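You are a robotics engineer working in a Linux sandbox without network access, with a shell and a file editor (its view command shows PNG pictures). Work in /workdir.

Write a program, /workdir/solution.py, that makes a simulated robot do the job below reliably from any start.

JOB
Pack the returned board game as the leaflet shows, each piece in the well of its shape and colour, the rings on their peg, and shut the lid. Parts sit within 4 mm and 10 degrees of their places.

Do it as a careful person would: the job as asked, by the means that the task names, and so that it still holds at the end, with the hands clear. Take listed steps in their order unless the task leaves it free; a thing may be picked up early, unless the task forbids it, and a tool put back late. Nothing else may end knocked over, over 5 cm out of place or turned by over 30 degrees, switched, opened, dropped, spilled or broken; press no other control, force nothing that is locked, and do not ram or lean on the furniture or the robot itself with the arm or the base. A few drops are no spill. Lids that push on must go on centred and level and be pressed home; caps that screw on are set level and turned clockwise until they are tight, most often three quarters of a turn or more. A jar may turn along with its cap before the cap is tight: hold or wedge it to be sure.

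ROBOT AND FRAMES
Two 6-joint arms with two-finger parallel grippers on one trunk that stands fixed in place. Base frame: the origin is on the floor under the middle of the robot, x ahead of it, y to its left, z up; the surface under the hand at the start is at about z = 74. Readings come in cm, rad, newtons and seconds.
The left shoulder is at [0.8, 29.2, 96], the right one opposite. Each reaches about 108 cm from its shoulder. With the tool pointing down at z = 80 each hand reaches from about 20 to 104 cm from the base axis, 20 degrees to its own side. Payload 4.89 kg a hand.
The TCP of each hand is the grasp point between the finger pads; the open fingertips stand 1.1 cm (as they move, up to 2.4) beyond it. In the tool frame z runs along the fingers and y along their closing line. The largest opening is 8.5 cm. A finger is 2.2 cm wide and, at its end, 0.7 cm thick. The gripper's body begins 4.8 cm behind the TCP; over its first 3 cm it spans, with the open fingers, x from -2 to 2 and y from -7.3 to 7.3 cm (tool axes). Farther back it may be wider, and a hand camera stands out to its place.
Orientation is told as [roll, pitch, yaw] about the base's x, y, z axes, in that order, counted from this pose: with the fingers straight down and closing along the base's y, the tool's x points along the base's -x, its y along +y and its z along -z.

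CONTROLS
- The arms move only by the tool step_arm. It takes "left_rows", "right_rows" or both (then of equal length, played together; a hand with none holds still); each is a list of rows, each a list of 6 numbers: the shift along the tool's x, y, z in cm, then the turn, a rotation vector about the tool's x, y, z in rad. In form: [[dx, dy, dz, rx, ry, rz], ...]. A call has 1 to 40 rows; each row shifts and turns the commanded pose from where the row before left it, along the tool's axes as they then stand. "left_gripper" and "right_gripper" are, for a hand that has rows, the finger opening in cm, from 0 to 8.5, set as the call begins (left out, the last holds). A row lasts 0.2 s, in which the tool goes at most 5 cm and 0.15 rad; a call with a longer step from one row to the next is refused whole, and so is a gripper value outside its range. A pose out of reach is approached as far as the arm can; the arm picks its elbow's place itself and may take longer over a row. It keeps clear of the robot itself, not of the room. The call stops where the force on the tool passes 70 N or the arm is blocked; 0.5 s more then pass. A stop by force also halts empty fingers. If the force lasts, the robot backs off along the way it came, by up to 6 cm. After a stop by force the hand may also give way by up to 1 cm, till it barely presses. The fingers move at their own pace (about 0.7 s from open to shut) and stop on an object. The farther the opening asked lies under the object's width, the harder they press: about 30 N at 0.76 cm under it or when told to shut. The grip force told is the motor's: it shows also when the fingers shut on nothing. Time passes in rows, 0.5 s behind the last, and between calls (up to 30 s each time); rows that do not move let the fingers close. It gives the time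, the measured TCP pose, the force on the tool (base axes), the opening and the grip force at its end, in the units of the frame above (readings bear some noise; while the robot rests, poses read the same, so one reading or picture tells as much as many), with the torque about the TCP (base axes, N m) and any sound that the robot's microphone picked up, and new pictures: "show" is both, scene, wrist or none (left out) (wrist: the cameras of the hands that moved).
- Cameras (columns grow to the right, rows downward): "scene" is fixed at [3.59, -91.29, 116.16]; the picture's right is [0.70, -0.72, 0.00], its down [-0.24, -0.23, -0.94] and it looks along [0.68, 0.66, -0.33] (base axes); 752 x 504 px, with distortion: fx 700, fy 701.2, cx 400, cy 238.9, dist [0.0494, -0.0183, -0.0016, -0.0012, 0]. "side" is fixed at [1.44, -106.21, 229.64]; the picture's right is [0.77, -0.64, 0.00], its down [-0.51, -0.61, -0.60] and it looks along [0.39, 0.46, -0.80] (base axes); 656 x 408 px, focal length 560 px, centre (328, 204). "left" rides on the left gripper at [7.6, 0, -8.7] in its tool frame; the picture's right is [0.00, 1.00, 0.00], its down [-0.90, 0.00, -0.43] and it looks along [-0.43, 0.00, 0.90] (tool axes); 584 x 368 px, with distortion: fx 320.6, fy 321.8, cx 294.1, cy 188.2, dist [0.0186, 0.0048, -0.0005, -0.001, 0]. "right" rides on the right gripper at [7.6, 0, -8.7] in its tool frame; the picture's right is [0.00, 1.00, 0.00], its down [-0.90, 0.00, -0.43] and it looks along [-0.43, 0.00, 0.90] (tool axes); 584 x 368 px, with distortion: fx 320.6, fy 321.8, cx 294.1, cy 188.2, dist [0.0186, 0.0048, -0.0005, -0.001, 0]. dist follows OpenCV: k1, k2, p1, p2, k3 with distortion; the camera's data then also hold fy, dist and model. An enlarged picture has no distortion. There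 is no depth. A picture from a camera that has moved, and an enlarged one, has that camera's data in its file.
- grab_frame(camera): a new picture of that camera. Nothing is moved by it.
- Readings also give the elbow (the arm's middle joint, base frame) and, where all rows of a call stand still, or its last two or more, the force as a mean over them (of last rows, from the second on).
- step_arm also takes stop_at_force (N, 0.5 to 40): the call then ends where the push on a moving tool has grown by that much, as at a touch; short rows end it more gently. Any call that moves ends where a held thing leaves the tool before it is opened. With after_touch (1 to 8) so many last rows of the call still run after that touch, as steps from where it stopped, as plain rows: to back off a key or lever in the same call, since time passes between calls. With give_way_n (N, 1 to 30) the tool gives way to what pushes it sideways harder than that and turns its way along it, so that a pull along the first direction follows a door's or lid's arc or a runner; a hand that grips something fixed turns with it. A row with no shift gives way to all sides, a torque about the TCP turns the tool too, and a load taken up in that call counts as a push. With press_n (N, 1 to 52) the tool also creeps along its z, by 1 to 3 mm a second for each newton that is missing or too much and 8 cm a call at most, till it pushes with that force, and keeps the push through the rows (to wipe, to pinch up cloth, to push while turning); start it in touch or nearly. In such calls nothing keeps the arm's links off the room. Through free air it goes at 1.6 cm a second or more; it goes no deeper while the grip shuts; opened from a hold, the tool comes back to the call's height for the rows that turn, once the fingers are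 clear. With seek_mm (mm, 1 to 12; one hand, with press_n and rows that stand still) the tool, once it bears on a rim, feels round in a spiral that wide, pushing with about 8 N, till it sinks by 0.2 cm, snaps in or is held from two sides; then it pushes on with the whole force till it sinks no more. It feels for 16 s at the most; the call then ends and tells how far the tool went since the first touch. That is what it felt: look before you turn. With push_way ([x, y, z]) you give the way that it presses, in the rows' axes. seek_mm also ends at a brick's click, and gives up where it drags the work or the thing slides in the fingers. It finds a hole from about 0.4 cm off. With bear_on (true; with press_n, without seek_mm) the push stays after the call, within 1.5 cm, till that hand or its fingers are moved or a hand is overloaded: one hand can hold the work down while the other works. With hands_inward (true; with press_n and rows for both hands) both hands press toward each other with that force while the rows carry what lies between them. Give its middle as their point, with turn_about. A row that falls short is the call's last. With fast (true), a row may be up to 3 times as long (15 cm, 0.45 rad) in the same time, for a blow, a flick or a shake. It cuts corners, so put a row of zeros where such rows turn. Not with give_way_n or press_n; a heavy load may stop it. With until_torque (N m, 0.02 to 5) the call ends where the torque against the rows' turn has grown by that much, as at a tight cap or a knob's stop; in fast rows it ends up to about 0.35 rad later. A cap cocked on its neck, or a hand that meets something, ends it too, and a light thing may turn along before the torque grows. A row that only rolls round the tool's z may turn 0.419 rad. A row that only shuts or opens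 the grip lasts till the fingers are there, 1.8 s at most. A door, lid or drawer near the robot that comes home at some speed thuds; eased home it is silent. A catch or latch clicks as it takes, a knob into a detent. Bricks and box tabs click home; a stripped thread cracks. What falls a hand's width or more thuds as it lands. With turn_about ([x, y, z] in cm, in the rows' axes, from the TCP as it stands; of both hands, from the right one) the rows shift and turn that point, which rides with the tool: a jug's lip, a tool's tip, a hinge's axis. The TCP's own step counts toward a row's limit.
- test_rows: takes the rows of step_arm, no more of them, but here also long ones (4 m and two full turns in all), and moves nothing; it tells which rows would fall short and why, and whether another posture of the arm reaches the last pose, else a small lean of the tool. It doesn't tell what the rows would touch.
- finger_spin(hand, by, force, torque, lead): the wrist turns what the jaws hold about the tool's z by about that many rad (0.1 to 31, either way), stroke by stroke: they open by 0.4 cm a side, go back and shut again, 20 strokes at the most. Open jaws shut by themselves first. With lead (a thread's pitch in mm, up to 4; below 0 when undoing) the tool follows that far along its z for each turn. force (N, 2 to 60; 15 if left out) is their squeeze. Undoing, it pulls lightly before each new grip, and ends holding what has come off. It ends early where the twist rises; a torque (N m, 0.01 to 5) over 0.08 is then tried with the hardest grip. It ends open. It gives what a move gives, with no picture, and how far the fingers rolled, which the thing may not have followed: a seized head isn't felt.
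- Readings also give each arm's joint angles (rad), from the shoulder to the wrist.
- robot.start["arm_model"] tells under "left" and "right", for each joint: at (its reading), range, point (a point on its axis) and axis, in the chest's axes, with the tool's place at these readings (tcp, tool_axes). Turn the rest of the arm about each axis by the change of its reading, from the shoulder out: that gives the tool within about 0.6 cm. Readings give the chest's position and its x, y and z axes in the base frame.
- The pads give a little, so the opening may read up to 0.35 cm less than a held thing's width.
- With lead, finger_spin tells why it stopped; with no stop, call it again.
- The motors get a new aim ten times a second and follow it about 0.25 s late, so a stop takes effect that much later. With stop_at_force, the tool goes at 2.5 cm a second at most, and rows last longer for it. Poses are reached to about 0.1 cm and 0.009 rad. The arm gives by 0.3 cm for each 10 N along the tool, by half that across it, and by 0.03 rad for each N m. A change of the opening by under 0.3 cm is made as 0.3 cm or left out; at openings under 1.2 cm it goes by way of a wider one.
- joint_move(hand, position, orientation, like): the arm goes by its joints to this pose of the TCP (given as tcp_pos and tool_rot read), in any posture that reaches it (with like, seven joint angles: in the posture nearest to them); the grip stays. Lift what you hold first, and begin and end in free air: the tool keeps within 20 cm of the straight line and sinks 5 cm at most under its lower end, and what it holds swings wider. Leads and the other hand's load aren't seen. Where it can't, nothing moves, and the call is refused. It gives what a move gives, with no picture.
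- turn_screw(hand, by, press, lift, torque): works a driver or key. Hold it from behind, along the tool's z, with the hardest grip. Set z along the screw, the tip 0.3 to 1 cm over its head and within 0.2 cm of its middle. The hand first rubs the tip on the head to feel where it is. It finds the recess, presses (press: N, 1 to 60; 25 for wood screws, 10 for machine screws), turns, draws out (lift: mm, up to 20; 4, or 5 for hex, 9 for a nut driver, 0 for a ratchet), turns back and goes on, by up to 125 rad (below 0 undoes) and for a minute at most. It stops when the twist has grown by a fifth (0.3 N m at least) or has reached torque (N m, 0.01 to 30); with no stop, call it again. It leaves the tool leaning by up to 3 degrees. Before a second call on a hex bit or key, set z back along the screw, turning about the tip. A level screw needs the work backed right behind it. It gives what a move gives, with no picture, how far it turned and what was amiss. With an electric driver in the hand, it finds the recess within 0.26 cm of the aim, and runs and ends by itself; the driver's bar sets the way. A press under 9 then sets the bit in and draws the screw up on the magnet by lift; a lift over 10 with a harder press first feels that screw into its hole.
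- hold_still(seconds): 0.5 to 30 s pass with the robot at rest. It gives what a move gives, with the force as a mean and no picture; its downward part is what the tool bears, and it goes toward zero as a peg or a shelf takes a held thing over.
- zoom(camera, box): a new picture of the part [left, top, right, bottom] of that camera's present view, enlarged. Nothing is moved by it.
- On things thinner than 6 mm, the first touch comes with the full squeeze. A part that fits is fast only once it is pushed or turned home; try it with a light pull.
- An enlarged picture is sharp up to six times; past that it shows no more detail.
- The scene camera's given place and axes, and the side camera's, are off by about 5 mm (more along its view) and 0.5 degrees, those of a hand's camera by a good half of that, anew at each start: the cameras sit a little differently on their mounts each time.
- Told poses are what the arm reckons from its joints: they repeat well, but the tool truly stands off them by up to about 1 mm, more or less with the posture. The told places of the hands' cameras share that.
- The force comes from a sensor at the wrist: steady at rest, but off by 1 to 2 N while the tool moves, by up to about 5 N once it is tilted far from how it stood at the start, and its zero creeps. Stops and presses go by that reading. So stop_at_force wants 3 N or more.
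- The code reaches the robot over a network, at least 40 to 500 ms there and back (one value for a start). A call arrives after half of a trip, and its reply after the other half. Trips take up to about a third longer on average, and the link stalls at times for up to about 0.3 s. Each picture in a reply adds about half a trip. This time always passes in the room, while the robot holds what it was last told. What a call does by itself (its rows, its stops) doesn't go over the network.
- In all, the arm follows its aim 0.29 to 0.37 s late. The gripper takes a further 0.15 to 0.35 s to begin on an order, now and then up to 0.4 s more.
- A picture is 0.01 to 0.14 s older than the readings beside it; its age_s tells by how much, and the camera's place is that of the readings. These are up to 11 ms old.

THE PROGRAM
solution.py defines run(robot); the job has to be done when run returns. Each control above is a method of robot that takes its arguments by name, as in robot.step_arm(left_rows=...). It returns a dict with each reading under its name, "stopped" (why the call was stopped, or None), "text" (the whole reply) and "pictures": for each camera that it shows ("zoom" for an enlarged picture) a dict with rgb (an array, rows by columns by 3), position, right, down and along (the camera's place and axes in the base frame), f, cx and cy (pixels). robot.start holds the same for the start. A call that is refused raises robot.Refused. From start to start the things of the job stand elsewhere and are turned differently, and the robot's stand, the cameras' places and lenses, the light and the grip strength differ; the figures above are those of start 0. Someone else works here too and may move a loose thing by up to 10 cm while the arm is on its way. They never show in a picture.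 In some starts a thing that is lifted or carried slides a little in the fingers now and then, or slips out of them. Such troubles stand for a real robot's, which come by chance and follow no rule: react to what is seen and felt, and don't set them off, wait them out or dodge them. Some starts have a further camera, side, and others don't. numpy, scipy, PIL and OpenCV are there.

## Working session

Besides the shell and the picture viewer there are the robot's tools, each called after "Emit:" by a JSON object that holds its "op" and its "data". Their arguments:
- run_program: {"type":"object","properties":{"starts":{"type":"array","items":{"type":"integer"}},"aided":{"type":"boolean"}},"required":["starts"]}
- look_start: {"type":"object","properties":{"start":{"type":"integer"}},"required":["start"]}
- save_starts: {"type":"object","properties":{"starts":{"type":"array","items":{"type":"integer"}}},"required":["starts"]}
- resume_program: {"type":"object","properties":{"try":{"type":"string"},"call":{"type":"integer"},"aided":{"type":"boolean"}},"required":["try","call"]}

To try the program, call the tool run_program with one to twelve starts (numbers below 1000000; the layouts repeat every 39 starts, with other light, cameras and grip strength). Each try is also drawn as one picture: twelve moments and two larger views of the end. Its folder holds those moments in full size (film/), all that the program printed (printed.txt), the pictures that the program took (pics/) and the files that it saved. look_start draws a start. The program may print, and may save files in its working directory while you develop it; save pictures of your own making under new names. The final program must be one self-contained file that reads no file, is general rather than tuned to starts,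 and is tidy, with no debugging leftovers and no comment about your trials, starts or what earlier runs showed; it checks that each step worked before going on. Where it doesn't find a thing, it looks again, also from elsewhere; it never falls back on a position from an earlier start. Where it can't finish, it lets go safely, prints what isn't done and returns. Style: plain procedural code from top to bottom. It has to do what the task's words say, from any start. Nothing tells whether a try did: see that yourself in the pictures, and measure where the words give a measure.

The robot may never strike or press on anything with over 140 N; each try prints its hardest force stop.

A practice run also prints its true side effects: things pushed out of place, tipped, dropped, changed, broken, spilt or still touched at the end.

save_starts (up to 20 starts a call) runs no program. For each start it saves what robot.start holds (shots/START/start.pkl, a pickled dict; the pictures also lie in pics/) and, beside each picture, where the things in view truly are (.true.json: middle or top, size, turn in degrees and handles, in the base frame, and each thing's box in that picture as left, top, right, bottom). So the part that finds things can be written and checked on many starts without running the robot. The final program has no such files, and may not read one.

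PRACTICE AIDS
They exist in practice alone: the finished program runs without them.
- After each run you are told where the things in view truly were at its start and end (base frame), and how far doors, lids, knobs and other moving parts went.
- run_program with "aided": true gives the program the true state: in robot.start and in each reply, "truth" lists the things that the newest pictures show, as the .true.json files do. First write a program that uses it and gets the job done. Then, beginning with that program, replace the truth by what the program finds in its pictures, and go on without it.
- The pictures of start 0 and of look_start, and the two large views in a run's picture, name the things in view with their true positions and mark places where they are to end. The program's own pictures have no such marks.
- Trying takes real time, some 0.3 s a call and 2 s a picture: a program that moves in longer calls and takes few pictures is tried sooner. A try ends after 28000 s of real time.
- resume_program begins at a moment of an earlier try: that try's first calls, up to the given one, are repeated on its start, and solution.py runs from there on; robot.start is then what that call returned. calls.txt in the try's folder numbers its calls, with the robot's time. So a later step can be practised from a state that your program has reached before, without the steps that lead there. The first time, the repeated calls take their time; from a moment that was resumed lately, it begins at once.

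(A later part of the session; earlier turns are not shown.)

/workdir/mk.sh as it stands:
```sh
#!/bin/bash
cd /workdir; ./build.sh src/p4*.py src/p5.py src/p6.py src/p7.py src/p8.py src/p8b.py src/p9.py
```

```bash
cd /workdir; cat src/p4b.py src/p6.py
```

```text
def covers(piece=None):
    return things(piece) + lid_bodies() + case_bodies(TRAY[1:])


def sand_of(view):
    """A map of the picture: 1 where the timer's sand shows in the case, -1 where not, 0 where that can't be told."""
    wells = [solid(prism(grown(outline, 0.2), 0, FLOOR)) for colour, outline in WELLS if colour != "black"]
    alike = case_bodies(wells + WALLS + [POST]) + lid_bodies() + [body_of(piece) for piece in state["pieces"]]
    return np.float32(2 * colours(view)["sand"] - 1) * (painted(view, case_bodies(TRAY[:1])) & ~painted(view, alike))


def sand_shares(views, poses):
    """For each pose of the timer in the case, how much of its sand the views show there, at whichever end."""
    hits, looks = np.zeros((2, len(poses), 2))
    for view in views:
        sand = sand_of(view)
        for (n, T), end in itertools.product(enumerate(poses), (0, 1)):
            points, caps = apply(T, SAND[end]), [placed(cap, T) for cap in SHAPES["sand timer"]["bodies"][:2]]
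            shown = sample(sand, project(view, points)[None]) * in_sight(view, points, covers() + caps)
            hits[n, end] += shown.clip(0).sum()
            looks[n, end] += abs(shown).sum()
    return (hits / looks.clip(24)).max(1)


def evidence(views, colour, cells):
    """For each view and cell, how much speaks for a coloured and for a bare part of an unknown piece of this colour.

    It runs from -1 to 1, and is 0 out of sight. In the dark case a die shows by its lightness.
    """
    alike = [body_of(piece) for piece in state["pieces"] if colour in ("white", "black", piece["colour"])]
    alike += state["scenery"] + case_bodies([solid(prism(grown(outline, 0.1), 0, FLOOR))
                                             for own, outline in WELLS if own == colour != "black"])
    if colour in ("red", "orange", "yellow", "black"):
        alike += case_bodies(WALLS + [POST]) + lid_bodies()
    weights = []
    for view in views:
        masks, known = colours(view), painted(view, alike)
        shown, inside = masks[colour], painted(view, case_bodies([solid(prism(INNER, FLOOR, WALL))]))
        if colour == "white":
            shown = np.where(inside, masks["light"], shown)
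        if colour == "black":
            own = np.where(masks["dark"] | inside & masks["grey"], np.where(known | inside, 0.25, 1), -1)
            size = int(1.2 * view["lens"]["f"] / (camera(view)[2, 3] - TABLE)) | 1
            bare = inside * np.where(masks["posts"] | cv2.dilate(np.uint8(sand_of(view) > 0), disc(size)), 1, -1)
        else:
            own = np.where(shown, np.where(known, 0.25, 1), -1)
            bare = np.interp(own, [-1, 0.25, 1], [0.3, 0, -1])
        both = sample(np.float32(np.dstack([own, bare])), project(view, cells).reshape(-1, 40, 2)).reshape(-1, 2)
        weights.append(both.T * in_sight(view, cells, covers()))
    return np.array(weights)


def taken_up(cells):
    """Which cells lie well inside something else, or beyond the table."""
    bodies = case_bodies(WALLS + TRAY[:1]) + lid_bodies() + [body_of(piece) for piece in state["pieces"]]
    taken = (cells[:, 2] < TABLE - 0.2) | (outside(state["top"], cells) > 2)
    for body in bodies:
        near = ((cells > body["corners"].min(0)) & (cells < body["corners"].max(0))).all(1)
        taken[near] |= outside(body, cells[near]) < -0.2
    return taken


def plausible(kind, T):
    """Whether a piece could lie in this pose: on something, and not within another thing."""
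    lowered = apply(T, SHAPES[kind]["skin"][:, :3]) - 1.2 * UP
    bearers = case_bodies(WALLS + TRAY + [POST]) + [body_of(piece) for piece in state["pieces"]]
    return ((lowered[:, 2].min() < TABLE or any(outside(body, lowered).min() < 0 for body in bearers))
            and not taken_up(apply(T, [SHAPES[kind]["middle"]]))[0])


def fit_piece(views, piece, spread, start=None):
    """The pose near the piece's own, or near the start, in which its edges fit the views, and the share that fit."""
    T, _, support = refine(views, piece["pose"] if start is None else start, piece_marks(piece["kind"], covers(piece)),
                           spread, (0.4, 0.25, 0.15), pose(middle_of(piece)))
    return T, support


def settled(kind, T):
    """Of the poses that look the same as T, the most upright; made exact if it stands on the table."""
    T = max((T @ turn for turn in SHAPES[kind]["turns"]), key=lambda P: 10 * P[2, 2] + P[2, 1])
    return pose((*T[:2, 3], TABLE), yaw_of(T) * UP) if T[2, 2] > 0.985 and abs(T[2, 3] - TABLE) < 0.3 else T


def pose_near(views, kind, colour, spot, guesses):
    """The pose, any way up, in which such a piece near this spot explains the views best, and how well."""
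    form, dice = SHAPES[kind], state["dice"]
    size, step = np.array([48, 48, 40]), 0.2
    origin = np.r_[spot[:2] - 24 * step, TABLE - 0.6]
    cells = origin + step * grid(*map(np.arange, size))
    weights, taken = evidence(views, colour, cells), taken_up(cells)
    rays = [unit(camera(view)[:3, 3] - spot) for view in views]
    looks = max(2.5, sum(in_sight(view, spot[None])[0] for view in views))

    def merits(middles, turns):
        R = turns.as_matrix()
        points = (form["skin"][:, :3] - form["middle"]) @ R.transpose(0, 2, 1) + middles[:, None]
        index = np.ravel_multi_index(np.moveaxis(np.int32((points - origin) / step + 0.5), -1, 0), size, "clip")
        return 4 * (sum(((ray @ R) @ form["skin"][:, 3:].T).clip(0) * weight[np.int8(form["bare"]), index]
                        for ray, weight in zip(rays, weights)) / looks - taken[index]).mean(1)

    def merit(T):
        return merits(apply(T, [form["middle"]]), Rotation.from_matrix([T[:3, :3]]))[0]

    middles, turns = spot + 0.6 * dice.normal(size=(3000, 3)), Rotation.from_quat(dice.normal(size=(3000, 4)))
    best = np.argsort(-merits(middles, turns))[:50]
    for spread in np.geomspace(0.5, 0.05, 14):
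        steps = spread * dice.normal(size=(50, 20, 6)) * (np.arange(20) > 0)[:, None]
        parents, steps = np.repeat(best, 20), steps.reshape(-1, 6)
        middles, turns = middles[parents] + steps[:, :3], Rotation.from_rotvec(steps[:, 3:]) * turns[parents]
        scores = merits(middles, turns)
        best = 20 * np.arange(50) + scores.reshape(50, 20).argmax(1)
    starts = []
    for n in best[np.argsort(-scores[best])]:
        T = pose(middles[n], turns[n].as_rotvec()) @ pose(-form["middle"])
        if len(starts) < 8 and all(min(apart(T @ turn, known)[1] for turn in form["turns"]) > 0.3 for known in starts):
            starts.append(settled(kind, T))
    below = *middles[scores.argmax(), :2], TABLE + FLOOR * over_case(spot)
    starts += sorted((shifted(T, below) for T in rest_poses(kind, True)), key=merit)[-3:]
    guesses = [T for T in guesses if norm(apply(T, form["middle"]) - spot) < 2]
    trials = [(T, ANY_WAY, 0) for T in starts + guesses]
    trials += [(T, IN_WELL, 0.1) for T in guesses if kind == "sand timer"]
    poses, supports = zip(*[fit_piece(views, {"kind": kind, "pose": T}, spread) for T, spread, _ in trials])
    scores = np.array([merit(T) + support + bonus - 0.8 * (not plausible(kind, T))
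                       for T, support, (_, _, bonus) in zip(poses, supports, trials)])
    if kind == "sand timer":
        scores += sand_shares(views, poses).clip(max=0.4)
    state["fits"] = [(T, merit(T), support, sand, plausible(kind, T), bonus) for T, support, sand, (_, _, bonus) in zip(poses, supports, sand_shares(views, poses), trials)] if kind == "sand timer" else []  # DEV
    return settled(kind, poses[scores.argmax()]), scores.max() / 2


def sand_down(views, T):
    """The timer's pose, turned end for end if the views show the sand at its top."""
    purities = np.zeros(2)
    for view, end in itertools.product(views, (0, 1)):
        points = apply(T, SAND[end])
        rgb = sample(view["rgb"], project(view, points)[None]) / state["tint"][view["hand"]]
        hue, purity, _ = cv2.cvtColor(rgb, cv2.COLOR_RGB2HSV)[0].T
        purities[end] += (purity * (abs(hue - 45) < 20) * (purity < 0.65) * in_sight(view, points, covers())).sum()
    print("   sand", purities.round(1))  # DEV
    return T if purities[0] >= purities[1] else T @ pose(4.4 * UP, (np.pi, 0, 0))


def locate(views, kind, colour, aim, places):
    """The best pose for an unknown piece within 20 cm of the aim, on the table or in the case, and how well it fits."""
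    cells = np.r_[aim[:2] - 20, TABLE + 0.5] + 0.5 * grid(range(80), range(80), range(10))
    votes = evidence(views, colour, cells).sum(0)
    votes = (votes.max(0) if colour == "black" else votes[0]).clip(0) ** 2 * ~taken_up(cells)
    votes = uniform_filter(votes.reshape(80, 80, 10), 3).ravel() / (1 + norm(cells - aim, axis=1) / 20)
    spots = []
    for _ in range(3):
        spots.append(cells[votes.argmax()])
        votes[norm((cells - spots[-1])[:, :2], axis=1) < 3] = 0
    guesses = [state["case"] @ place["pose"] for place in places]
    spots[1:1] = [apply(T, SHAPES[kind]["middle"]) for T in guesses if norm(T[:3, 3] - aim) < 8]
    guesses += [T for place in places for T in cocked(place)]
    best = None, -9
    for spot in spots:
        if best[1] < 0.65:
            best = max(best, pose_near(views, kind, colour, spot, guesses), key=lambda pair: pair[1])
    return (sand_down(views, best[0]), best[1]) if kind == "sand timer" else best


# ---------------------------------------------------------------- keeping track of things

EXAMINED = 99  # A piece's scale is that of the picture that it is known from, in pixels a cm.


def picture(hand):
    play_rows(hand, [tool(hand)], show="wrist")
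    return view_of(state["reading"]["pictures"][hand], hand)


def belongs(piece, place):
    return (piece["kind"], piece["colour"]) == (place["kind"], place["colour"])


def loose(place=None):
    """The known pieces that lie about, or those of them that belong in this place."""
    return [piece for piece in state["pieces"]
            if piece["place"] is None and "grasp" not in piece and (place is None or belongs(piece, place))]


def filled(place):
    return any(piece["place"] is place for piece in state["pieces"])


def places_for(piece):
    return [place for place in PLACES if not filled(place) and belongs(piece, place)]


def forget(piece):
    """The piece is no longer where it was: the table round there has to be looked over again."""
    state["pieces"] = [kept for kept in state["pieces"] if kept is not piece]
    piece["score"] = 0
    state["last seen"][piece["colour"]] = middle_of(piece)
    state["unseen"] |= norm((state["cells"] - middle_of(piece))[:, :2], axis=1) < 14


def aligned(kind, T, like):
    """Of the poses that look the same as T, the one nearest to like."""
    ways = SHAPES[kind]["ways"]
    turn = inv(T) @ like
    yaw = np.arctan2(turn[1, 0] - turn[0, 1], turn[0, 0] + turn[1, 1])
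    return T @ pose(turn=(yaw - (wrap(yaw, 2 * np.pi / ways) if ways < 24 else 0)) * UP)


def plain(view, points):
    """At which of these points the view would show a piece whole and large enough."""
    eye = camera(view)[:3, 3]
    seen = (norm(points - eye, axis=1) < 54) & (unit(eye - points)[:, 2] > 0.45)
    seen[seen] = in_sight(view, points[seen], border=22) if seen.any() else False
    seen[seen] = ~hidden(eye, points[seen], view["screens"], 0.4)
    for bodies, slack in ((lid_bodies() + state["scenery"], 1.3), (case_bodies(WALLS), 0.5)):
        for chosen, more in ((seen & over_case(points), 0), (seen & ~over_case(points), slack)):
            seen[chosen] = ~hidden(eye, points[chosen], bodies, more)
    return seen


def coloured_share(view, piece):
    """How much of the spot where the piece should show has its colour."""
    corners = apply(piece["pose"], SHAPES[piece["kind"]]["coloured"][-1])
    points = (corners + corners.mean(0)) / 2
    return sample(np.float32(colours(view)[piece["colour"]]), project(view, points)[None]).mean()


def notice(view):
    """Bring what is known of the loose pieces up to date."""
    wanted = {place["colour"] for place in PLACES if not filled(place)}
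    fresh = []
    for new in sorted((piece for colour in wanted for piece in sightings(view, colour, colour in state["last seen"])),
                      key=lambda piece: -piece["score"]):
        near = [old for old in state["pieces"] if norm(middle_of(old) - middle_of(new)) < 2.4]
        if any(old is piece for old in near for piece in fresh) or any("grasp" in old for old in near):
            continue
        if not near:
            state["pieces"].append(new)
        elif new["score"] * new["scale"] > 0.6 * near[0]["score"] * near[0]["scale"]:
            near[0].update(new, pose=aligned(new["kind"], new["pose"], near[0]["pose"]))
        fresh.append(near[0] if near else new)
    for piece in loose():
        if (not any(piece is seen for seen in fresh) and standing(piece) and plain(view, middle_of(piece)[None])[0]
                and not hidden(camera(view)[:3, 3], middle_of(piece)[None], things(piece), 0.5)[0]
                and coloured_share(view, piece) < 0.25 and fit_piece([view], piece, STANDING)[1] < 0.5):
            forget(piece)
    state["unseen"] &= ~plain(view, state["cells"])
    return fresh


def move_case(T):
    for piece in state["pieces"]:
        if piece["place"]:
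            piece["pose"] = T @ inv(state["case"]) @ piece["pose"]
    state["case"] = T


def follow_case(view):
    """Fit the case to the view. If the view shows that it is no longer about there, it counts as lost."""
    if len(case_marks(view, state["case"])) < 45:
        return
    T, _, support = refine([view], state["case"], case_marks, (0.3, 0.3, 0, 0, 0, 0.01), (0.5, 0.3, 0.2, 0.12))
    first = support  # DEV
    for x, y, yaw in grid((0, -1.2, 1.2), (0, -1.2, 1.2), (0, -0.07, 0.07)) if support < 0.6 else ():
        moved, _, share = refine([view], state["case"] @ pose((x, y, 0), yaw * UP), case_marks,
                                 (0.8, 0.8, 0, 0, 0, 0.05), (0.8, 0.5, 0.3, 0.2, 0.12))
        if share > max(0.55, support + 0.1):
            T, support = moved, share
    print("   case", len(case_marks(view, T)), round(support, 2), (T - state["case"])[:2, 3].round(2), round(first, 2))  # DEV
    state["case lost"] = support < 0.42
    if not state["case lost"]:
        move_case(T)


def imagined(hand, T):
    """The view that this hand's camera would have from this tool pose, with open fingers."""
    lens = state["robot"].start["pictures"][hand]
    return {"hand": hand, "lens": lens, "tool": T, "size": np.array(lens["rgb"].shape[1::-1]),
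            "screens": [placed(body, T) for body in gripper(WIDEST)[0]]}


def vantages(aim, points, distances=(28, 38, 48)):
    """Hands and tool poses from which the aim is in plain view; first those that also show most of the points."""
    leans = np.linspace(-0.8, 0.8, 5)
    turned = tools_at(grid([0], [0], [0], leans, leans, np.arange(8) * np.pi / 4))
    tools = np.concatenate([turned] * len(distances))
    tools[:, :3, 3] = aim - np.concatenate([turned[:, :3, :3] @ (EYE[:3, 3] + far * EYE[:3, 2]) for far in distances])
    points = np.vstack([aim, points])
    near = [body_of(piece) for piece in state["pieces"] if norm(middle_of(piece) - aim) < 7]
    found = []
    for hand in free_hands():
        ways = span(stances_of(hand, tool(hand)[None]), stances_of(hand, tools))
        clear = (clearance(hand, tools, WIDEST, obstacles(hand)) > 1.2) & (tools[:, 2, 3] > CARRY + 3)
        for T, way in zip(tools[clear], ways[clear]):
            eye, seen = apply(T, EYE[:3, 3]), plain(imagined(hand, T), points)
            if seen[0]:
                seen &= ~hidden(eye, points, near)
                found.append((seen.mean() * unit(eye - aim)[2] / (way + 150), hand, T))
    return [(hand, T) for _, hand, T in sorted(found, key=lambda entry: -entry[0])]


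def view_from(choices):
    """A picture from one of these vantages, or None."""
    for hand, T in choices[:15:5]:
        if go(hand, T, WIDEST):
            return picture(hand)
    return None


def close_views(aim, points, count, hands=HANDS, before=()):
    """So many pictures of the aim from near by, each from another side and with the hand turned another way."""
    choices = [(hand, T) for hand, T in vantages(aim, points, (24, 31)) if hand in hands]
    views = list(before)
    for _ in range(count):
        for view in views:
            ray = unit(camera(view)[:3, 3] - aim)
            choices = [(hand, T) for hand, T in choices if unit(apply(T, EYE[:3, 3]) - aim) @ ray < 0.93
                       and apart(T @ EYE, camera(view))[1] > 0.7]
        views += filter(None, [view_from(choices)])
    return views[len(before):]


def seek_case():
    """Find the case again from farther off."""
    aim = apply(state["case"], UP)
    views = list(filter(None, [view_from(vantages(aim, apply(state["case"], prism(INNER, 1)), (45,)))]))
    views += close_views(aim, apply(state["case"], prism(INNER, 1)), 2, before=views)
    old = state["case"]
    find_case(views)
    new, _, support = refine(views, state["case"], case_marks, ON_TABLE, (0.5, 0.3, 0.2, 0.12))
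    state["case"], state["case lost"] = old, False
    print("   sought", round(support, 2), (new - old)[:2, 3].round(2))  # DEV
    if support > 0.45:
        move_case(new)


def seats(place):
    """The poses in which a piece sits in this place."""
    ways = SHAPES[place["kind"]]["ways"]
    return [state["case"] @ place["pose"] @ pose(turn=2 * np.pi * n / ways * UP) for n in range(ways)]


def cocked(place):
    """The poses in which a piece has one edge on the floor of this place's well and the other on the rim."""
    outline, poses = SHAPES[place["kind"]]["outline"], []
    for way in np.cross(prism(unit(np.roll(outline, -1, 0) - outline), 0), UP) if place["kind"] != "ring" else ():
        reach = outline @ way[:2]
        tilt = pose((reach.min() + 0.4) * way, np.arcsin((RIM - FLOOR) / np.ptp(reach)) * np.cross(way, UP))
        poses.append(state["case"] @ place["pose"] @ tilt @ pose(-reach.min() * way))
    return poses


def sits_in(place, T):
    """Whether a piece in this pose is home in the place."""
    error = inv(state["case"] @ place["pose"]) @ aligned(place["kind"], T, state["case"])
    length = np.ptp(SHAPES[place["kind"]]["outline"][:, 0])
    return (norm(error[:2, 3]) < 0.38 and abs(error[2, 3]) < 0.28 and norm(turn_of(error)) < 0.18
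            and norm(error[2, :2]) < 0.55 / length)


def examine(kind, colour, aim, views=()):
    """Look round the aim from several sides for a piece that may lie any way, on the table or in the case.

    Tells whether it was found; then it is added to the known pieces.
    """
    piece = {"kind": kind, "colour": colour, "score": 0, "place": None}
    views, aim = list(views), np.r_[aim[:2], TABLE + 2]
    for count, radius in ((3, 7), (2, 1.5)):
        views += close_views(aim, aim + prism(polygon(12, radius), -0.3, 0.7), count, before=views)
        if not views:
            return False
        for view in views[-count:]:
            follow_case(view)
        T, score = locate(views, kind, colour, aim, places_for(piece))
        piece.update(pose=T, score=score)
        print("   examine", kind, colour, len(views), round(float(score), 2), apply(inv(state["case"]), middle_of(piece)).round(1), round(np.degrees(np.arccos(min(1, T[2, 2])))))  # DEV
        if score < 0.35:
            break
        aim = middle_of(piece)
    if score < 0.45:
        return False
    for place in places_for(piece):
        if sits_in(place, T):
            piece.update(place=place, pose=state["case"] @ place["pose"])
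    piece["scale"] = 10 if standing(piece) else EXAMINED
    state["pieces"].append(piece)
    return True


def examine_again(piece, views=()):
    forget(piece)
    return examine(piece["kind"], piece["colour"], middle_of(piece), views)


def search(place):
    """Look over the parts of the table that haven't been seen, till a piece for this place shows."""
    cells = state["cells"]
    solids = state["scenery"] + case_bodies([solid(prism(OUTER, 0, WALL))])
    open_table = np.min([outside(body, cells) for body in solids], 0) > 1
    open_table &= ~hidden(cells.mean(0) + 999 * UP, cells, lid_bodies(), -2)
    start = state["last seen"].get(place["colour"], apply(state["case"], (0, 18, 0)))
    tried = np.zeros(len(cells), bool)
    for _ in range(16):
        points = cells[state["unseen"] & open_table & ~tried]
        if loose(place) or not len(points):
            break
        points = points[np.argsort(norm(points - start, axis=1))][:150]
        view = view_from(vantages(points[0], points))
        print("   search", place["kind"], points[0], len(points), view and view["hand"])  # DEV
        tried |= norm(cells - points[0], axis=1) < (4.5 if view else 7)
        if view:
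            notice(view)
    return bool(loose(place))


def overview(shift):
    """Pictures of the whole table from high above, by both hands' cameras."""
    for hand in HANDS:
        glide(hand, shifted(tool(hand), UP * (112 - tool(hand)[2, 3])))
    glide("right", shifted(home("right"), 6 * UP))
    views = []
    for hand in HANDS:
        s = side(hand)
        for stance in ([62, 4 * s, 112, 0, 0.1, 0], [84, 46 * s, 112, 0.1 * s, 0, -0.9 * s],
                       [66, 40 * s, 112, 0, -0.12, 0], [60, 38 * s, 112, 0, 0.1, 0]):
            glide(hand, shifted(tools_at(stance)[0], (-shift, -shift * s, 0)))
            views.append(picture(hand))
        state["tint"][hand] = table_tint(views[-4:])
        glide(hand, home(hand))
    return views


def survey():
    """Find the case, its lid, the other things and the pieces. Tells whether the case was found."""
    for shift in (0, 6, 3):
        views = overview(shift)
        if find_case(views) > 0.35:
            break
    else:
        return False
    for hand in HANDS:
        calibrate(hand, [view for view in views if view["hand"] == hand])
    state["lid"] = state["open"] = measure_lid(views, np.radians(np.arange(90, 131, 8)))[0]
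    state["scenery"], state["top"] = find_scenery(views), find_top(views)
    cells = grid(np.arange(40, 135, 2), np.arange(-90, 90, 2), [TABLE + 1])
    state["cells"] = cells[outside(state["top"], cells) < -1]
    state["unseen"] = np.ones(len(state["cells"]), bool)
    for hand in HANDS:
        own = [view for view in views if view["hand"] == hand]
        own += close_views(apply(state["case"], (0, -2, 1)), apply(state["case"], prism(INNER, 2)), 3, [hand])
        calibrate(hand, own)
        print("calibrated", hand, len(own), state["mount"][hand][:3, 3].round(2))  # DEV
    for view in views:
        notice(view)
    state["first case"] = state["case"]
    return True
```

```bash
cd /workdir; cat src/p5.py src/p7.py
```

```text
# ---------------------------------------------------------------- planning

ROOMY, SNUG = 1.2, 0.5
SHORT = 0.35  # So much short of a slight grip may the fingertips come to rest on the wells' rims.
PAD = grid(np.linspace(-1.1, 1.1, 23), [0], np.linspace(-3.7, 0, 38))


def grasps(T, pinches, level=None):
    """The ways to take a thing in this pose: the tool's pose in the thing's frame, the width, and a cost.

    Given the level of its middle, the thing is taken to lie awkwardly, and grips round that level are tried as well.
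    """
    found = []
    for (line, width, point, depth, cost), flip in itertools.product(pinches, (1, -1)):
        y = flip * T[:3, :3] @ line
        points = apply(T, [point] if upright(T) else np.unique([point, [*point[:2], level]], axis=0)[::-1])
        for pitch in np.radians(np.arange(-64, 65, 8)) if abs(y[2]) < 0.45 else ():
            R = frame(y, Rotation.from_rotvec(y * pitch).apply(unit(y * y[2] - UP)), (0, 0, 0))
            pad = apply(R, PAD)
            low = pad[:, 2].min()
            bites = [(np.r_[pad[pad[:, 2] < low + 1.3 * depth, :2].mean(0), low + depth], 0)] if upright(T) else []
            if level:
                offsets = grid((-0.55, 0, 0.55), (0.35, 0.75)) + state["dice"].uniform(-1, 1, (6, 2)) * [0.25, 0.15]
                bites += [(apply(R, (x, 0, -z)), 2 + abs(x) - 1.5 * z) for x, z in offsets]
            found += [(inv(T) @ shifted(R, spot - bite - tip(width) * R[:3, 2]), width,
                       cost + more + n + 3 * pitch ** 2 + 8 * y[2] ** 2)
                      for n, spot in enumerate(points) for bite, more in bites]
    return found


def slight_grasps(piece):
    """Grips on any two parts of the piece that lie across from each other and well within the pads."""
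    form, dice = SHAPES[piece["kind"]], state["dice"]
    points = np.vstack([form["skin"][:, :3], form["edges"][:, :3], form["whole"]["corners"]])
    tips = middle_of(piece) + dice.uniform(-1, 1, (30000, 3)) * [1.5, 1.5, 0.9]
    stances = np.c_[tips, 0.33 * dice.normal(size=(30000, 2)), dice.uniform(-np.pi, np.pi, 30000)]
    found = []
    for R, lean in zip(inv(piece["pose"]) @ tools_at(stances), norm(stances[:, 3:5], axis=1)):
        x, y, z = ((points - R[:3, 3]) @ R[:3, :3]).T
        depth = -np.maximum(abs(x) - 1.1, z)
        deep = depth > 0.15
        if deep.sum() < 10 or np.ptp(y[depth > 0]) > np.ptp(y[deep]) + 0.03:
            continue
        ends, width = (y[deep].min(), y[deep].max()), np.ptp(y[deep])
        a, b = (np.c_[x, z, depth][deep & (abs(y - end) < 0.05)] for end in ends)
        pads = apply(R, np.vstack([PAD + [0, end, 0] for end in ends]))
        if (norm(a[:, None, :2] - b[:, :2], axis=2).min() < 0.15 * width
                and min(outside(body, pads).min() for body in form["bodies"]) > -0.03):
            lever = norm(a[:, :2].mean(0) - apply(inv(R), form["middle"])[[0, 2]])
            found.append((R @ pose((0, sum(ends) / 2, -tip(width))), width,
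                          8 + lever + 3 * lean ** 2 - 6 * min(a[:, 2].max(), b[:, 2].max(), 0.6)))
    return found


def stroke_costs(hand, tools, openings, lifts, bodies):
    """The cost of coming straight down to each tool pose from the end of its lift; infinite where it can't be done."""
    costs, lifts = np.zeros(len(tools)), np.broadcast_to(lifts, (len(tools), 3))
    for opening in np.unique(openings):
        chosen = np.flatnonzero(openings == opening)
        _, first, same = np.unique(tools[chosen].round(2) + 0.0, axis=0, return_index=True, return_inverse=True)
        poses, ways = tools[chosen[first]], lifts[chosen[first]]
        gaps = np.where(clearance(hand, poses, opening, bodies) > 0.05, 2.0, -1.0)
        for share, wanted in ((0.09, 0), (1, 0.35), (0.33, 0.1), (0.66, 0.1)):
            live = gaps > 0.1
            between = poses[live]
            between[:, :3, 3] += share * ways[live]
            gaps[live] = gaps[live].clip(max=clearance(hand, between, opening, bodies) - wanted)
        sight = unit(poses[:, :3, :3] @ [-7.6, 0, 11])
        cost = 4 * (0.6 - gaps).clip(0) + 1.2 * (3 - links(hand, poses)[1]).clip(0) + 6 * (sight[:, 2] + 0.62).clip(0)
        costs[chosen] = np.where(gaps > 0.1, cost, np.inf)[same.ravel()]
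    return costs


def obstructed(piece, moves):
    """Which of these moves would bring the piece into other things."""
    moves = np.vstack([0 * UP, moves])
    points = apply(piece["pose"], SHAPES[piece["kind"]]["skin"][:, :3]) + moves[:, None]
    sunk = np.zeros(points.shape[:2], bool)
    for body in things(piece) + case_bodies(TRAY):
        near = outside(body, middle_of(piece) + moves) < 4
        sunk[near] |= outside(body, points[near]) < -0.1
    return (sunk[1:] & ~sunk[0]).mean(1) > 0.03


def free_hands():
    return [hand for hand in HANDS if hand not in state["lid holders"]]


def picks(piece, slight=()):
    """The ways in which the free hands can take the piece up: straight up, else back along the leaning tool."""
    form, short = SHAPES[piece["kind"]], SHORT * bool(slight)
    options = [*grasps(piece["pose"], form["pinches"], None if standing(piece) else form["middle"][2]), *slight]
    found = []
    for hand in free_hands() if options else ():
        tools = piece["pose"] @ np.array([grasp for grasp, _, _ in options])
        widths = np.array([width for _, width, _ in options]).round(1)
        rise, shuts = CARRY - foot(piece, piece["pose"]), np.zeros(len(tools), bool)
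        bodies, others = obstacles(hand, None, short), obstacles(hand, piece, short)
        for width in np.unique(widths):
            shuts[widths == width] = clearance(hand, tools[widths == width], width, others) > 0.05
        costs, lifts, openings = np.full(len(tools), np.inf), np.zeros((len(tools), 3)), widths.copy()
        backs, same = np.unique((UP - tools[:, :3, 2] * [1.5, 1.5, 0]).round(1), axis=0, return_inverse=True)
        scrapes = np.any([obstructed(piece, height * backs) for height in (0.5, 1.2, 2.2)], 0)[same.ravel()]
        backs = backs[same.ravel()]
        for room, slant in itertools.product((ROOMY, SNUG), (False, True)):
            left = shuts & (costs == np.inf) & ~(slant & scrapes)
            lifts[left], openings[left] = rise * (backs[left] if slant else UP), widths[left] + room
            costs[left] = slant + 3 * (ROOMY - room) + stroke_costs(
                hand, tools[left], openings[left].round(1), lifts[left], bodies)
        costs += 0.008 * span(stances_of(hand, tool(hand)[None]), stances_of(hand, tools))
        costs += 0.7 * state["tries"] * state["dice"].random(len(costs))
        for cost, lift, opening, (grasp, width, own) in zip(costs, lifts, openings.round(1), options):
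            if cost < np.inf:
                found.append({"hand": hand, "grasp": grasp, "width": width, "opening": opening, "lift": lift,
                              "short": short, "cost": cost + own})
    return found


def raised(piece, T):
    return shifted(T, UP * (CARRY - foot(piece, T)))


def transfer(piece, options, goals):
    """The best of the picks with which the piece can be carried to one of the goal poses; None if none can."""
    plans = []
    for hand in HANDS:
        pairs = [{**option, "goal": goal} for option in options if option["hand"] == hand for goal in goals
                 if goal[2] @ option["grasp"][:, 2] < -0.35]
        if pairs:
            pairs = pairs if len(pairs) < 12000 else state["dice"].permutation(pairs)[:12000]
            starts = np.array([piece["pose"] @ pair["grasp"] for pair in pairs])
            ends = np.array([pair["goal"] @ pair["grasp"] for pair in pairs])
            openings = np.array([pair["width"] + SNUG for pair in pairs]).round(1)
            costs = stroke_costs(hand, ends, openings, UP * (CARRY - foot(piece, goals[0])), obstacles(hand, piece))
            costs += 0.015 * span(stances_of(hand, starts), stances_of(hand, ends))
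            plans += [{**pair, "cost": pair["cost"] + cost} for cost, pair in zip(costs, pairs) if cost < np.inf]
    plans.sort(key=lambda plan: plan["cost"])
    for plan in plans[:1] + plans[4:20:10]:
        hand, grasp = plan["hand"], plan["grasp"]
        start, end = shifted(piece["pose"], plan["lift"]) @ grasp, raised(piece, plan["goal"]) @ grasp
        load = apply(inv(grasp), SHAPES[piece["kind"]]["whole"]["corners"])
        plan["way"] = route(hand, start, end, round(plan["width"], 1), obstacles(hand, piece), load)
        if plan["way"]:
            return plan
    return None


def free_spots(piece):
    """Places on the table with room round them, the handiest first."""
    spots = state["cells"][~state["unseen"] & (outside(state["top"], state["cells"]) < -5)] - UP
    shadows = [solid(prism(body["corners"][:, :2], TABLE - 9, TABLE + 9))
               for body in things(piece) + case_bodies(TRAY[:1]) + [placed(LID_BODIES[0], lid_pose(state["open"]))]]
    room = np.min([outside(body, spots) for body in shadows], 0)
    reach = np.max([norm(spots[:, :2] - [6, 42 * side(hand)], axis=1) for hand in HANDS], 0)
    costs = (4 * (7 - room).clip(0) + 0.2 * norm(spots - piece["pose"][:3, 3], axis=1) + 0.6 * (reach - 82).clip(0)
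             + (outside(state["top"], spots) + 14).clip(0))
    chosen = []
    for spot in spots[np.argsort(costs)][room[np.argsort(costs)] > 4]:
        if all(norm(spot - taken) > 7 for taken in chosen):
            chosen.append(spot)
    return chosen[:14]


def supposing(changes, question):
    """The answer to a question about a scene that is changed so."""
    real = dict(state)
    state.update(changes)
    answer = question()
    state.update(real)
    return answer


def relay(piece, options, place):
    """A transfer to a free spot on the table, from where the piece can be taken on to the place, if one is given.

    It is set upright if that can be done. Else it is laid on its side, or just brought out of the case.
    """
    spots, yaws = free_spots(piece) if options else [], [pose(turn=yaw * UP) for yaw in np.arange(12) * np.pi / 6]
    for spot in spots:
        plan = transfer(piece, options, [shifted(T, spot) for T in yaws])
        if plan:
            moved = {**piece, "pose": plan["goal"]}
            pieces = [moved if known is piece else known for known in state["pieces"]]
            if not place or supposing({"pieces": pieces, "lid": state["open"], "lid holders": {}},
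                                      lambda: transfer(moved, picks(moved), seats(place))):
                return plan
    form = SHAPES[piece["kind"]]
    lying = [T @ turn for T in rest_poses(piece["kind"], True)[::2] if abs(T[2, 2]) < 0.5 for turn in form["turns"][:6]]
    centred = shifted(piece["pose"], -middle_of(piece) * [1, 1, 0] - UP * foot(piece, piece["pose"]))
    as_it_is = [T @ centred for T in yaws]
    for goals in [lying] * (not upright(piece["pose"])) + [as_it_is] * int(over_case(middle_of(piece))):
        for spot in spots[:4]:
            plan = transfer(piece, options, [shifted(T, spot) for T in goals])
            if plan:
                return plan
    return None


# ---------------------------------------------------------------- handling the pieces

def holding(hand):
    return state["reading"][hand + "_gripper_force"] > 6 and opening_of(hand) > 0.6


def feel(hand, goal, step, force=5):
    """Go straight to the goal in short rows, till the tool touches something. Tells whether the way was free."""
    a, b = stances_of(hand, np.array([tool(hand), goal]))
    return play_rows(hand, tools_at(np.linspace(a, b, int(span(a, b) / step) + 2)[1:]), stop_at_force=force)


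def release(hand, opening):
    """Open the fingers, and rise to the height for carrying."""
    piece, state["load"][hand] = state["load"][hand], None
    del piece["grasp"], piece["first grasp"]
    set_fingers(hand, opening)
    glide(hand, shifted(tool(hand), UP * max(0, CARRY - foot(piece, piece["pose"]))), 2)


def lose(hand):
    """The load has left the fingers: let it come to rest, and look where it went."""
    piece = state["load"][hand]
    print(f"The {piece['colour']} {piece['kind']} slipped out of the fingers.")
    print("   at", piece["pose"][:3, 3].round(1), apply(inv(state["case"]), piece["pose"][:3, 3]).round(1), state["reading"]["time_s"])  # DEV
    release(hand, opening_of(hand) + SNUG)
    state["reading"] = state["robot"].hold_still(seconds=4)
    examine_again(piece, [picture(hand)])


def fit_load(view, kind, T, spread):
    """The pose near T in which a gripped piece's edges fit the view, and the share of them that fit.

    The spreads count along and about upright axes whose y is the closing line.
    """
    y, place = view["tool"][:3, 1], view["tool"][:3, 3]
    T, _, support = refine([view], T, piece_marks(kind, lid_bodies()), spread, (0.25, 0.15, 0.1),
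                           frame(y, unit(UP - y * y[2]), place))
    return T, support


def take(piece, plan):
    """Have a close look at the piece, and take it up if the plan still suits. Tells whether it was gripped."""
    hand, grasp, width, opening = plan["hand"], plan["grasp"], plan["width"], plan["opening"]
    kind, planned = piece["kind"], piece["pose"]
    if not upright(planned) and piece["scale"] < EXAMINED:
        examine_again(piece)
        return False
    if not go(hand, shifted(planned, plan["lift"]) @ grasp, opening):
        print("   no way", state["reading"]["stopped"])  # DEV
        return False
    view = picture(hand)
    seen = any(piece is fresh for fresh in notice(view)) and standing(piece)
    if piece["score"]:
        T, support = fit_piece([view], piece, STANDING if standing(piece) else (0.2, 0.2, 0.02, 0.02, 0.02, 0.05))
        print("   fit", round(support, 2), seen, round(apart(T, piece["pose"])[0], 2))  # DEV
        if support > (0.35 if apart(T, piece["pose"])[0] < 0.1 else 0.5):
            piece["pose"] = T
        elif not seen and (standing(piece) or state["tries"] % 2):
            examine_again(piece, [view])
    shift, turn = apart(planned, piece["pose"])
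    print("   take", hand, planned[:2, 3].round(1), round(piece["score"], 2), round(shift, 2), round(turn, 2), round(np.degrees(np.arccos(min(1, -tool(hand)[2, 2])))), round(plan["cost"], 1))  # DEV
    goal, above = piece["pose"] @ grasp, shifted(piece["pose"], plan["lift"]) @ grasp
    if (not piece["score"] or piece["kind"] != kind or shift > 1 or turn > 0.25
            or clearance(hand, goal[None], opening, obstacles(hand, None, plan["short"]))[0] < -0.1):
        return False
    glide(hand, above)
    free = feel(hand, shifted(goal, 1.8 * unit(plan["lift"])), 0.5) and feel(hand, goal, 0.3)
    if free and apart(tool(hand), goal)[0] > 0.15:
        print("   off", (tool(hand) - goal)[:3, 3].round(2), links(hand, goal[None])[1].round(1))  # DEV
        feel(hand, goal, 0.1)
    if free or apart(tool(hand), goal)[0] < 1.5 * plan["short"]:
        print("   short", free, (tool(hand) - goal)[:3, 3].round(2), plan["short"]) if plan["short"] else 0  # DEV
        set_fingers(hand, width - 0.6)
    gripped = holding(hand) and abs(opening_of(hand) - width) < 0.35
    if gripped:
        grasp = grasp @ pose((inv(goal) @ tool(hand))[:3, 3] * [1, 0, 1])
        T, support = fit_load(picture(hand), kind, tool(hand) @ inv(grasp), (0.15, 0.06, 0, 0, 0.005, 0.01))
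        print("   grip", round(support, 2), (inv(tool(hand)) @ T @ grasp)[:3, 3].round(2))  # DEV
        grasp = inv(T) @ tool(hand) if support > 0.5 else grasp
        gripped = not over_case(middle_of(piece)) or feel(hand, shifted(tool(hand), 0.3 * plan["lift"]), 0.3, 4)
    if not gripped:
        print("   bad grip", str(state["reading"]["stopped"])[:30], state["reading"][hand + "_opening"], state["reading"][hand + "_gripper_force"], (tool(hand) - goal)[:3, 3].round(2))  # DEV
        set_fingers(hand, opening)
        glide(hand, above)
        if not standing(piece) or state["tries"] > 1:
            examine_again(piece)
        return False
    piece.update({"grasp": grasp, "first grasp": grasp, "place": None})
    state["load"][hand] = piece
    glide(hand, above, 2)
    return True


# How a load may have moved in the fingers: how unlikely that is, its shift, sag and pitch, and the spreads.
SLIDES = ([(0, (0, 0, 0), (0, 0.03, 0, 0, 0, 0.005))]
          + [(0.08, (0, sag, 0), (0, 0.03, 0.15, 0, 0.02, 0.005)) for sag in (0, 0.3, 0.6, 0.9)]
          + [(0.22, (x, 0, 0), (0.15, 0.03, 0, 0, 0.02, 0.005)) for x in (0, -0.35, 0.35)]
          + [(0.35, slide, (0.2, 0.06, 0.15, 0, 0.06, 0.01))
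             for slide in grid((0, -0.4, 0.4), (0, 0.4, 0.9, -0.4), (0, -0.2, 0.2))])


def inspect_load(hand):
    """See how the load sits in the fingers, and where the case is."""
    piece, view = state["load"][hand], picture(hand)
    best, merit = piece["pose"], 0.25
    log = []  # DEV
    for cost, (x, sag, pitch), spread in SLIDES:
        if merit + cost < 0.95:
            start = shifted(tool(hand), -sag * UP) @ pose((x, 0, 0), (0, pitch, 0)) @ inv(piece["grasp"])
            T, support = fit_load(view, piece["kind"], start, spread)
            log.append((cost, support))  # DEV
            support -= cost + 0.8 * apart(T, piece["pose"])[1]
            if support > merit:
                best, merit = T, support
    d = inv(tool(hand)) @ best @ piece["first grasp"]  # DEV
    print("   load", *[round(max(s for c, s in log if c == cost), 2) for cost in sorted({c for c, s in log})], d[:3, 3].round(2), turn_of(d).round(2))  # DEV
    piece["pose"], piece["grasp"] = best, inv(best) @ tool(hand)
    follow_case(view)


def slide_of(piece):
    """How far the load seems to have moved in the fingers since it was gripped."""
    return apart(piece["grasp"], piece["first grasp"])[0]


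def insert(hand, seat, attempt):
    """Lower the load into its well or onto the peg, or raise it again if it isn't felt to go in.

    Returns by how much it went deeper than it had to, or None.
    """
    piece = state["load"][hand]
    grasp, ring = piece["grasp"], piece["kind"] == "ring"
    entry = (PEG_TOP if ring else RIM) - seat[2, 3]
    aside = 0.13 * polygon(3, 1)[attempt % 3] * (attempt > 1)
    deep_enough = entry - (0.8 if ring else 0.25)

    def lower(height, step):
        goal = shifted(state["case"] @ seat, (*aside, height)) @ piece["grasp"]
        return feel(hand, goal, step, 4) and holding(hand)

    def error():
        return (inv(state["case"] @ seat) @ piece["pose"])[:3, 3]

    if lower(entry + 1.1, 0.5):
        inspect_load(hand)
        shift, turn = apart(grasp, piece["grasp"])
        if (shift < 0.6 and turn < 0.12 and not state["case lost"]
                and lower(entry + 0.6, 0.15) and lower(entry + 0.3, 0.15)):
            print("   entry", error().round(2))  # DEV
            lower(-0.5 - slide_of(piece), 0.15)
            for _ in range(3):
                if ring and holding(hand) and 0.45 < error()[2] < deep_enough:
                    lower(-0.5, 0.15)
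            print("   down", str(state["reading"]["stopped"])[:17], error().round(2), round(slide_of(piece), 2))  # DEV
            if holding(hand) and error()[2] < deep_enough and norm(error()[:2]) < 0.7:
                return deep_enough - error()[2]
    if holding(hand):
        glide(hand, raised(piece, piece["pose"]) @ piece["grasp"], 2)
    return None


def check_seat(piece, views):
    """Make sure that the piece is in its place; if the views don't show it clearly, have a closer look."""
    T, support = fit_piece(views, piece, IN_WELL)
    rival = max((fit_piece(views, piece, IN_WELL, start)[1] for start in cocked(piece["place"])), default=0)
    print("   seated", round(support, 2), round(rival, 2), (inv(piece["pose"]) @ T)[:2, 3].round(2), piece["kind"])  # DEV
    support *= sits_in(piece["place"], T)
    if (support < max(SHAPES[piece["kind"]]["sure"], rival + 0.04) and not examine_again(piece, views)
            and support > max(0.4, rival)):
        print("   kept")  # DEV
        state["pieces"].append({**piece, "pose": state["case"] @ piece["place"]["pose"]})


def deliver(plan, place):
    """Carry the load to the plan's goal, which is its place or a spot on the table, and set it down there.

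    If it has slid so far in the fingers that the depth doesn't prove it home, it is looked at from more sides.
    """
    hand = plan["hand"]
    piece = state["load"][hand]
    homeward = sits_in(place, plan["goal"])
    for attempt in range(9):
        if holding(hand):
            go(hand, raised(piece, plan["goal"]) @ piece["grasp"])
        if not holding(hand):
            return lose(hand)
        inspect_load(hand)
        held = [{**plan, "grasp": grasp, "lift": 0 * UP, "cost": cost}
                for grasp, cost in ((piece["grasp"], 0), (plan["grasp"], 9)) if apart(grasp, piece["grasp"])[0] < 0.4]
        again = transfer(piece, held, seats(place) if homeward else [plan["goal"]])
        state["blocked"] |= homeward and attempt > 4
        homeward = homeward and again is not None and not state["blocked"] and not state["case lost"]
        if not (again and (homeward or not over_case(again["goal"][:3, 3]))):
            again = relay(piece, held, place) or relay(piece, held, None)
            if not again:
                break
        plan = again
        above = raised(piece, plan["goal"]) @ piece["grasp"]
        if apart(above, tool(hand))[0] > 4 or apart(above, tool(hand))[1] > 0.4 or not glide(hand, above):
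            continue
        if not homeward:
            feel(hand, shifted(plan["goal"], UP) @ piece["grasp"], 0.5)
            feel(hand, shifted(plan["goal"], -1.5 * UP) @ piece["grasp"], 0.15, 4)
            if not holding(hand):
                return lose(hand)
            print("   relayed", piece["pose"][:3, 3].round(1), round(plan["goal"][2, 2], 1))  # DEV
            piece["pose"], piece["scale"] = plan["goal"], 1
            release(hand, plan["width"] + SNUG)
            return standing(piece) or examine_again(piece)
        seat = inv(state["case"]) @ plan["goal"]
        margin = insert(hand, seat, attempt)
        if margin:
            piece["place"], piece["pose"], doubt = place, state["case"] @ seat, margin < slide_of(piece)
            print("   doubt") if doubt else 0  # DEV
            release(hand, plan["width"] + SNUG)
            views, aim = [picture(hand)], middle_of(piece) + 2.5 * UP
            views += close_views(aim, aim + prism(polygon(12, 4), -2), 2, before=views) if doubt else []
            for view in views:
                follow_case(view)
            return check_seat(piece, views)
    print("STUCK")  # DEV
    feel(hand, shifted(tool(hand), (TABLE - foot(piece, piece["pose"])) * UP), 0.3, 4)
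    release(hand, plan["width"] + SNUG)
    return examine_again(piece)


def best_plan(place):
    """A piece for this place, and the plan to put it there or else on a handier spot."""
    options = [(piece, picks(piece)) for piece in loose(place)]
    plans = [(piece, transfer(piece, ways, seats(place))) for piece, ways in options]
    if not any(plan for _, plan in plans):
        plans = [(piece, relay(piece, ways, place)) for piece, ways in options]
    return min((pair for pair in plans if pair[1]), default=(None, None),
               key=lambda pair: pair[1]["cost"] - 10 * min(pair[0]["score"], 0.6))
```

```bash
cd /workdir; cat src/p9.py dev.py build.sh; head -c 900 shots/0/pics/000_scene.true.json
```

```text
# ---------------------------------------------------------------- the job

def check_case():
    """Look into the case from several sides, and make sure of every piece in it."""
    views = close_views(apply(state["case"], (0, 0, 5)), apply(state["case"], prism(grown(INNER, -3), 3)), 3)
    for view in views:
        follow_case(view)
    for piece in [piece for piece in state["pieces"] if piece["place"]]:
        covered = any(norm(middle_of(known) - middle_of(piece) - UP) < 0.5 for known in state["pieces"])
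        marks = piece_marks(piece["kind"], covers(piece))
        if not covered and sum(len(marks(view, piece["pose"])) for view in views) > 25:
            check_seat(piece, views)


def look_closer(place):
    pieces = loose(place)
    for piece in pieces:
        examine_again(piece)
    if any(over_case(middle_of(piece)) for piece in pieces):
        check_case()
    return bool(pieces)


def look_in_case(place):
    return not loose(place) and any(examine(place["kind"], place["colour"], apply(state["case"], (x, 0, 0)))
                                    for x in (-8, 8))


def look_everywhere(place):
    if loose(place):
        return False
    state["unseen"][:] = True
    state["last seen"].setdefault(place["colour"], state["case"][:3, 3])
    return True


def pack(place):
    """Bring a piece into this place. Where none is found or none can be brought, try the remedies in turn."""
    print(place["colour"], place["kind"], state["reading"]["time_s"]) if not filled(place) else 0  # DEV
    remedies = 2 * [draw_case, clear_behind, look_closer, dig_out, dig_out, set_aside, nudge, dig_out, set_aside, nudge,
                    dig_out, look_in_case, look_everywhere]
    for state["tries"] in range(24):
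        if state["case lost"]:
            seek_case()
        if filled(place) or not remedies:
            break
        first = places_for(place)[0]
        piece, plan = best_plan(first) if search(first) else (None, None)
        if plan and take(piece, plan):
            deliver(plan, first)
        if state["blocked"]:
            state["blocked"], done = False, list(filter(filled, PLACES))
            check_case()
            for earlier in done:
                pack(earlier)
        if not plan:  # DEV
            print("   no plan", [(piece["pose"][:2, 3].round(), round(piece["score"], 2)) for piece in loose(place)])  # DEV
        while not plan and remedies and not remedies.pop(0)(first):
            pass


def run(robot):
    state.update(robot=robot, reading=robot.start, pieces=[], scenery=[], tint={}, lid=np.radians(115), tries=0,
                 load=dict.fromkeys(HANDS), blocked=False, dice=np.random.default_rng(0))
    state.update({"mount": {hand: told_mount(hand) for hand in HANDS}, "lid holders": {}, "last seen": {},
                  "case lost": False})
    if not survey():
        print("Not done: the case was not found.")
        return
    print(len(state["pieces"]), "pieces")  # DEV
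    for _ in range(3):
        for place in PLACES:
            pack(place)
        check_case()
        if all(map(filled, PLACES)):
            break
    missing = [place for place in PLACES if not filled(place)]
    for place in missing:
        print(f"Not done: the {place['colour']} {place['kind']} is not in its place.")
    if missing or not shut_lid():
        print("Not done: the lid is not shut.")
    for hand in HANDS:
        go(hand, home(hand))


# ---- development recorder
import pickle as _pickle, traceback as _tb, time as _time, builtins as _b
_run = run
BUDGET = 1000
_out = open("dev.txt", "w")
def print(*a):
    text = " ".join(str(x) for x in a)
    _out.write(text + "\n"); _out.flush()
    if text[:1].isupper(): _b.print(text)
class _Recorder:
    def __init__(s, robot): s._r = robot; s.start = robot.start; s.Refused = robot.Refused; s.t0 = _time.time(); s.log = []; s.states = {}
    def __getattr__(s, name):
        f = getattr(s._r, name)
        def call(**k):
            if len(s.log) > BUDGET or _time.time() - s.t0 > BUDGET * 2.6: raise RuntimeError("budget")
            r = f(**k); q = dict(r)
            if "heard" in r["text"]: _out.write(f"  <call {len(s.log)}: {[x for x in r['text'].splitlines() if 'heard' in x]}>\n")
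            if r.get("stopped") and "as much as was asked" not in r["stopped"]: _out.write(f"  <call {len(s.log)}: {r['stopped'][:90]}>\n")
            if q.get("pictures"):
                q["pictures"] = {c: {a: (cv2.imencode(".png", b)[1] if a == "rgb" else b) for a, b in p.items()} for c, p in q["pictures"].items()}
                _out.write(f"  [picture at call {len(s.log)}, t {r.get('time_s')}]\n")
                s.states[len(s.log)] = _pickle.dumps({a: b for a, b in state.items() if a not in ("robot", "reading", "fits")})
            s.log.append((name, k, q)); return r
        return call
def run(robot):
    r = _Recorder(robot); t = _time.time()
    try: _run(r)
    except Exception: print("CRASH", "budget" if "budget" in _tb.format_exc()[-30:] else _tb.format_exc()[-700:])
    print("Took", round(_time.time() - t), "s real,", len(r.log), "calls")
    _pickle.dump((robot.start, r.log), open("log.pkl", "wb")); _pickle.dump(r.states, open("states.pkl", "wb"))

DROP = DROPS
_deliver, _dropped = deliver, set()
def deliver(plan, place):
    rng = np.random.default_rng(int(state["case"][0, 3] * 1000) + len(state["robot"].log))
    hand = plan["hand"]; piece = state["load"][hand]
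    if id(place) not in _dropped and sits_in(place, plan["goal"]) and holding(hand):
        _dropped.add(id(place))
        if rng.random() < DROP * {"beacon": 2, "ring": 1.2, "boat": 0.8}.get(piece["kind"], 0.3):
            for _ in range(8):
                goal = shifted(raised(piece, plan["goal"]) @ piece["grasp"], (*rng.normal(size=2) * 2.5, 0))
                if over_case(goal[:3, 3]) and clearance(hand, goal[None], 4.0, obstacles(hand, piece))[0] > 0.5:
                    go(hand, goal); print("   TESTDROP"); set_fingers(hand, plan["width"] + 1.0); break
    return _deliver(plan, place)

COCK = COCKS
_insert, _check_seat, _cocked = insert, check_seat, {}
def insert(hand, seat, attempt):
    piece = state["load"][hand]
    rng = np.random.default_rng(int(state["case"][0, 3] * 1000) + len(state["robot"].log))
    key = tuple(seat[:3, 3].round(1))
    if COCK and key not in _cocked and piece["kind"] != "ring":
        _cocked[key] = rng.random() < (0.6 if piece["kind"] == "die" else 0.2)
        if _cocked[key]:
            a = rng.uniform(0, 6.28); off = rng.uniform(0.3, 0.6) * np.array([np.cos(a), np.sin(a)])
            for h, step in ((2.0, 0.5), (0.0, 0.15)):
                feel(hand, shifted(state["case"] @ seat, (*off, h)) @ piece["grasp"], step, 4)
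            print("   TESTCOCK", off.round(2), (inv(state["case"] @ seat) @ piece["pose"])[:3, 3].round(2))
            return 9 if COCK == 2 or rng.random() < 0.7 else -1
    return _insert(hand, seat, attempt)
def check_seat(piece, views):
    if COCK != 2: return _check_seat(piece, views)
if COCK == 2: shut_lid = lambda: True
#!/bin/bash
# joins the parts and the recorder; DROPS = share of test drops
cd /workdir; cat src/p1.py src/p2.py src/p3.py "$@" dev.py | sed "s/DROP = DROPS/DROP = ${DROPS:-0}/; s/COCK = COCKS/COCK = ${COCK:-0}/; s/^BUDGET = 1000/BUDGET = ${BUDGET:-1000}/" > solution.py; python3 -m py_compile solution.py
{"time_s": 0.0, "things": [{"name": "wooden game case", "centre": [71.5, -15.0, 76.2], "size": [33.2, 22.2, 4.4], "yaw": -90.0, "tilt": 0, "foot_top_z": [74.0, 78.4], "box": [232, 214, 481, 323]}, {"name": "purple card pack", "centre": [61.4, 21.5, 76.1], "size": [6.4, 1.6, 4.3], "yaw": 69.0, "tilt": 0, "foot_top_z": [74.0, 78.3], "box": [167, 202, 183, 236]}, {"name": "teal card pack", "centre": [78.1, -55.4, 76.1], "size": [6.4, 1.6, 4.3], "yaw": 179.0, "tilt": 0, "foot_top_z": [74.0, 78.3], "box": [589, 299, 630, 349]}, {"name": "white die", "centre": [84.0, 6.4, 74.9], "size": [1.9, 1.9, 1.9], "yaw": -100.0, "tilt": 0, "foot_top_z": [74.0, 75.9], "box": [319, 209, 333, 219]}, {"name": "white die", "centre": [70.0, 6.5, 74.9], "size": [1.9, 1.9, 1.9], "yaw": -115.0, "tilt": 0, "foot_top_z": [74.0, 75.9], "box": [258, 226, 271, 236]}, {"name": "red boat", "centre": [55.5, 4.1, 75.3], "
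```

```bash
cd /workdir; BUDGET=1500 ./mk.sh; cat timer_test.py >> solution.py; python3 -m py_compile solution.py && echo ok
```

```text
ok
```

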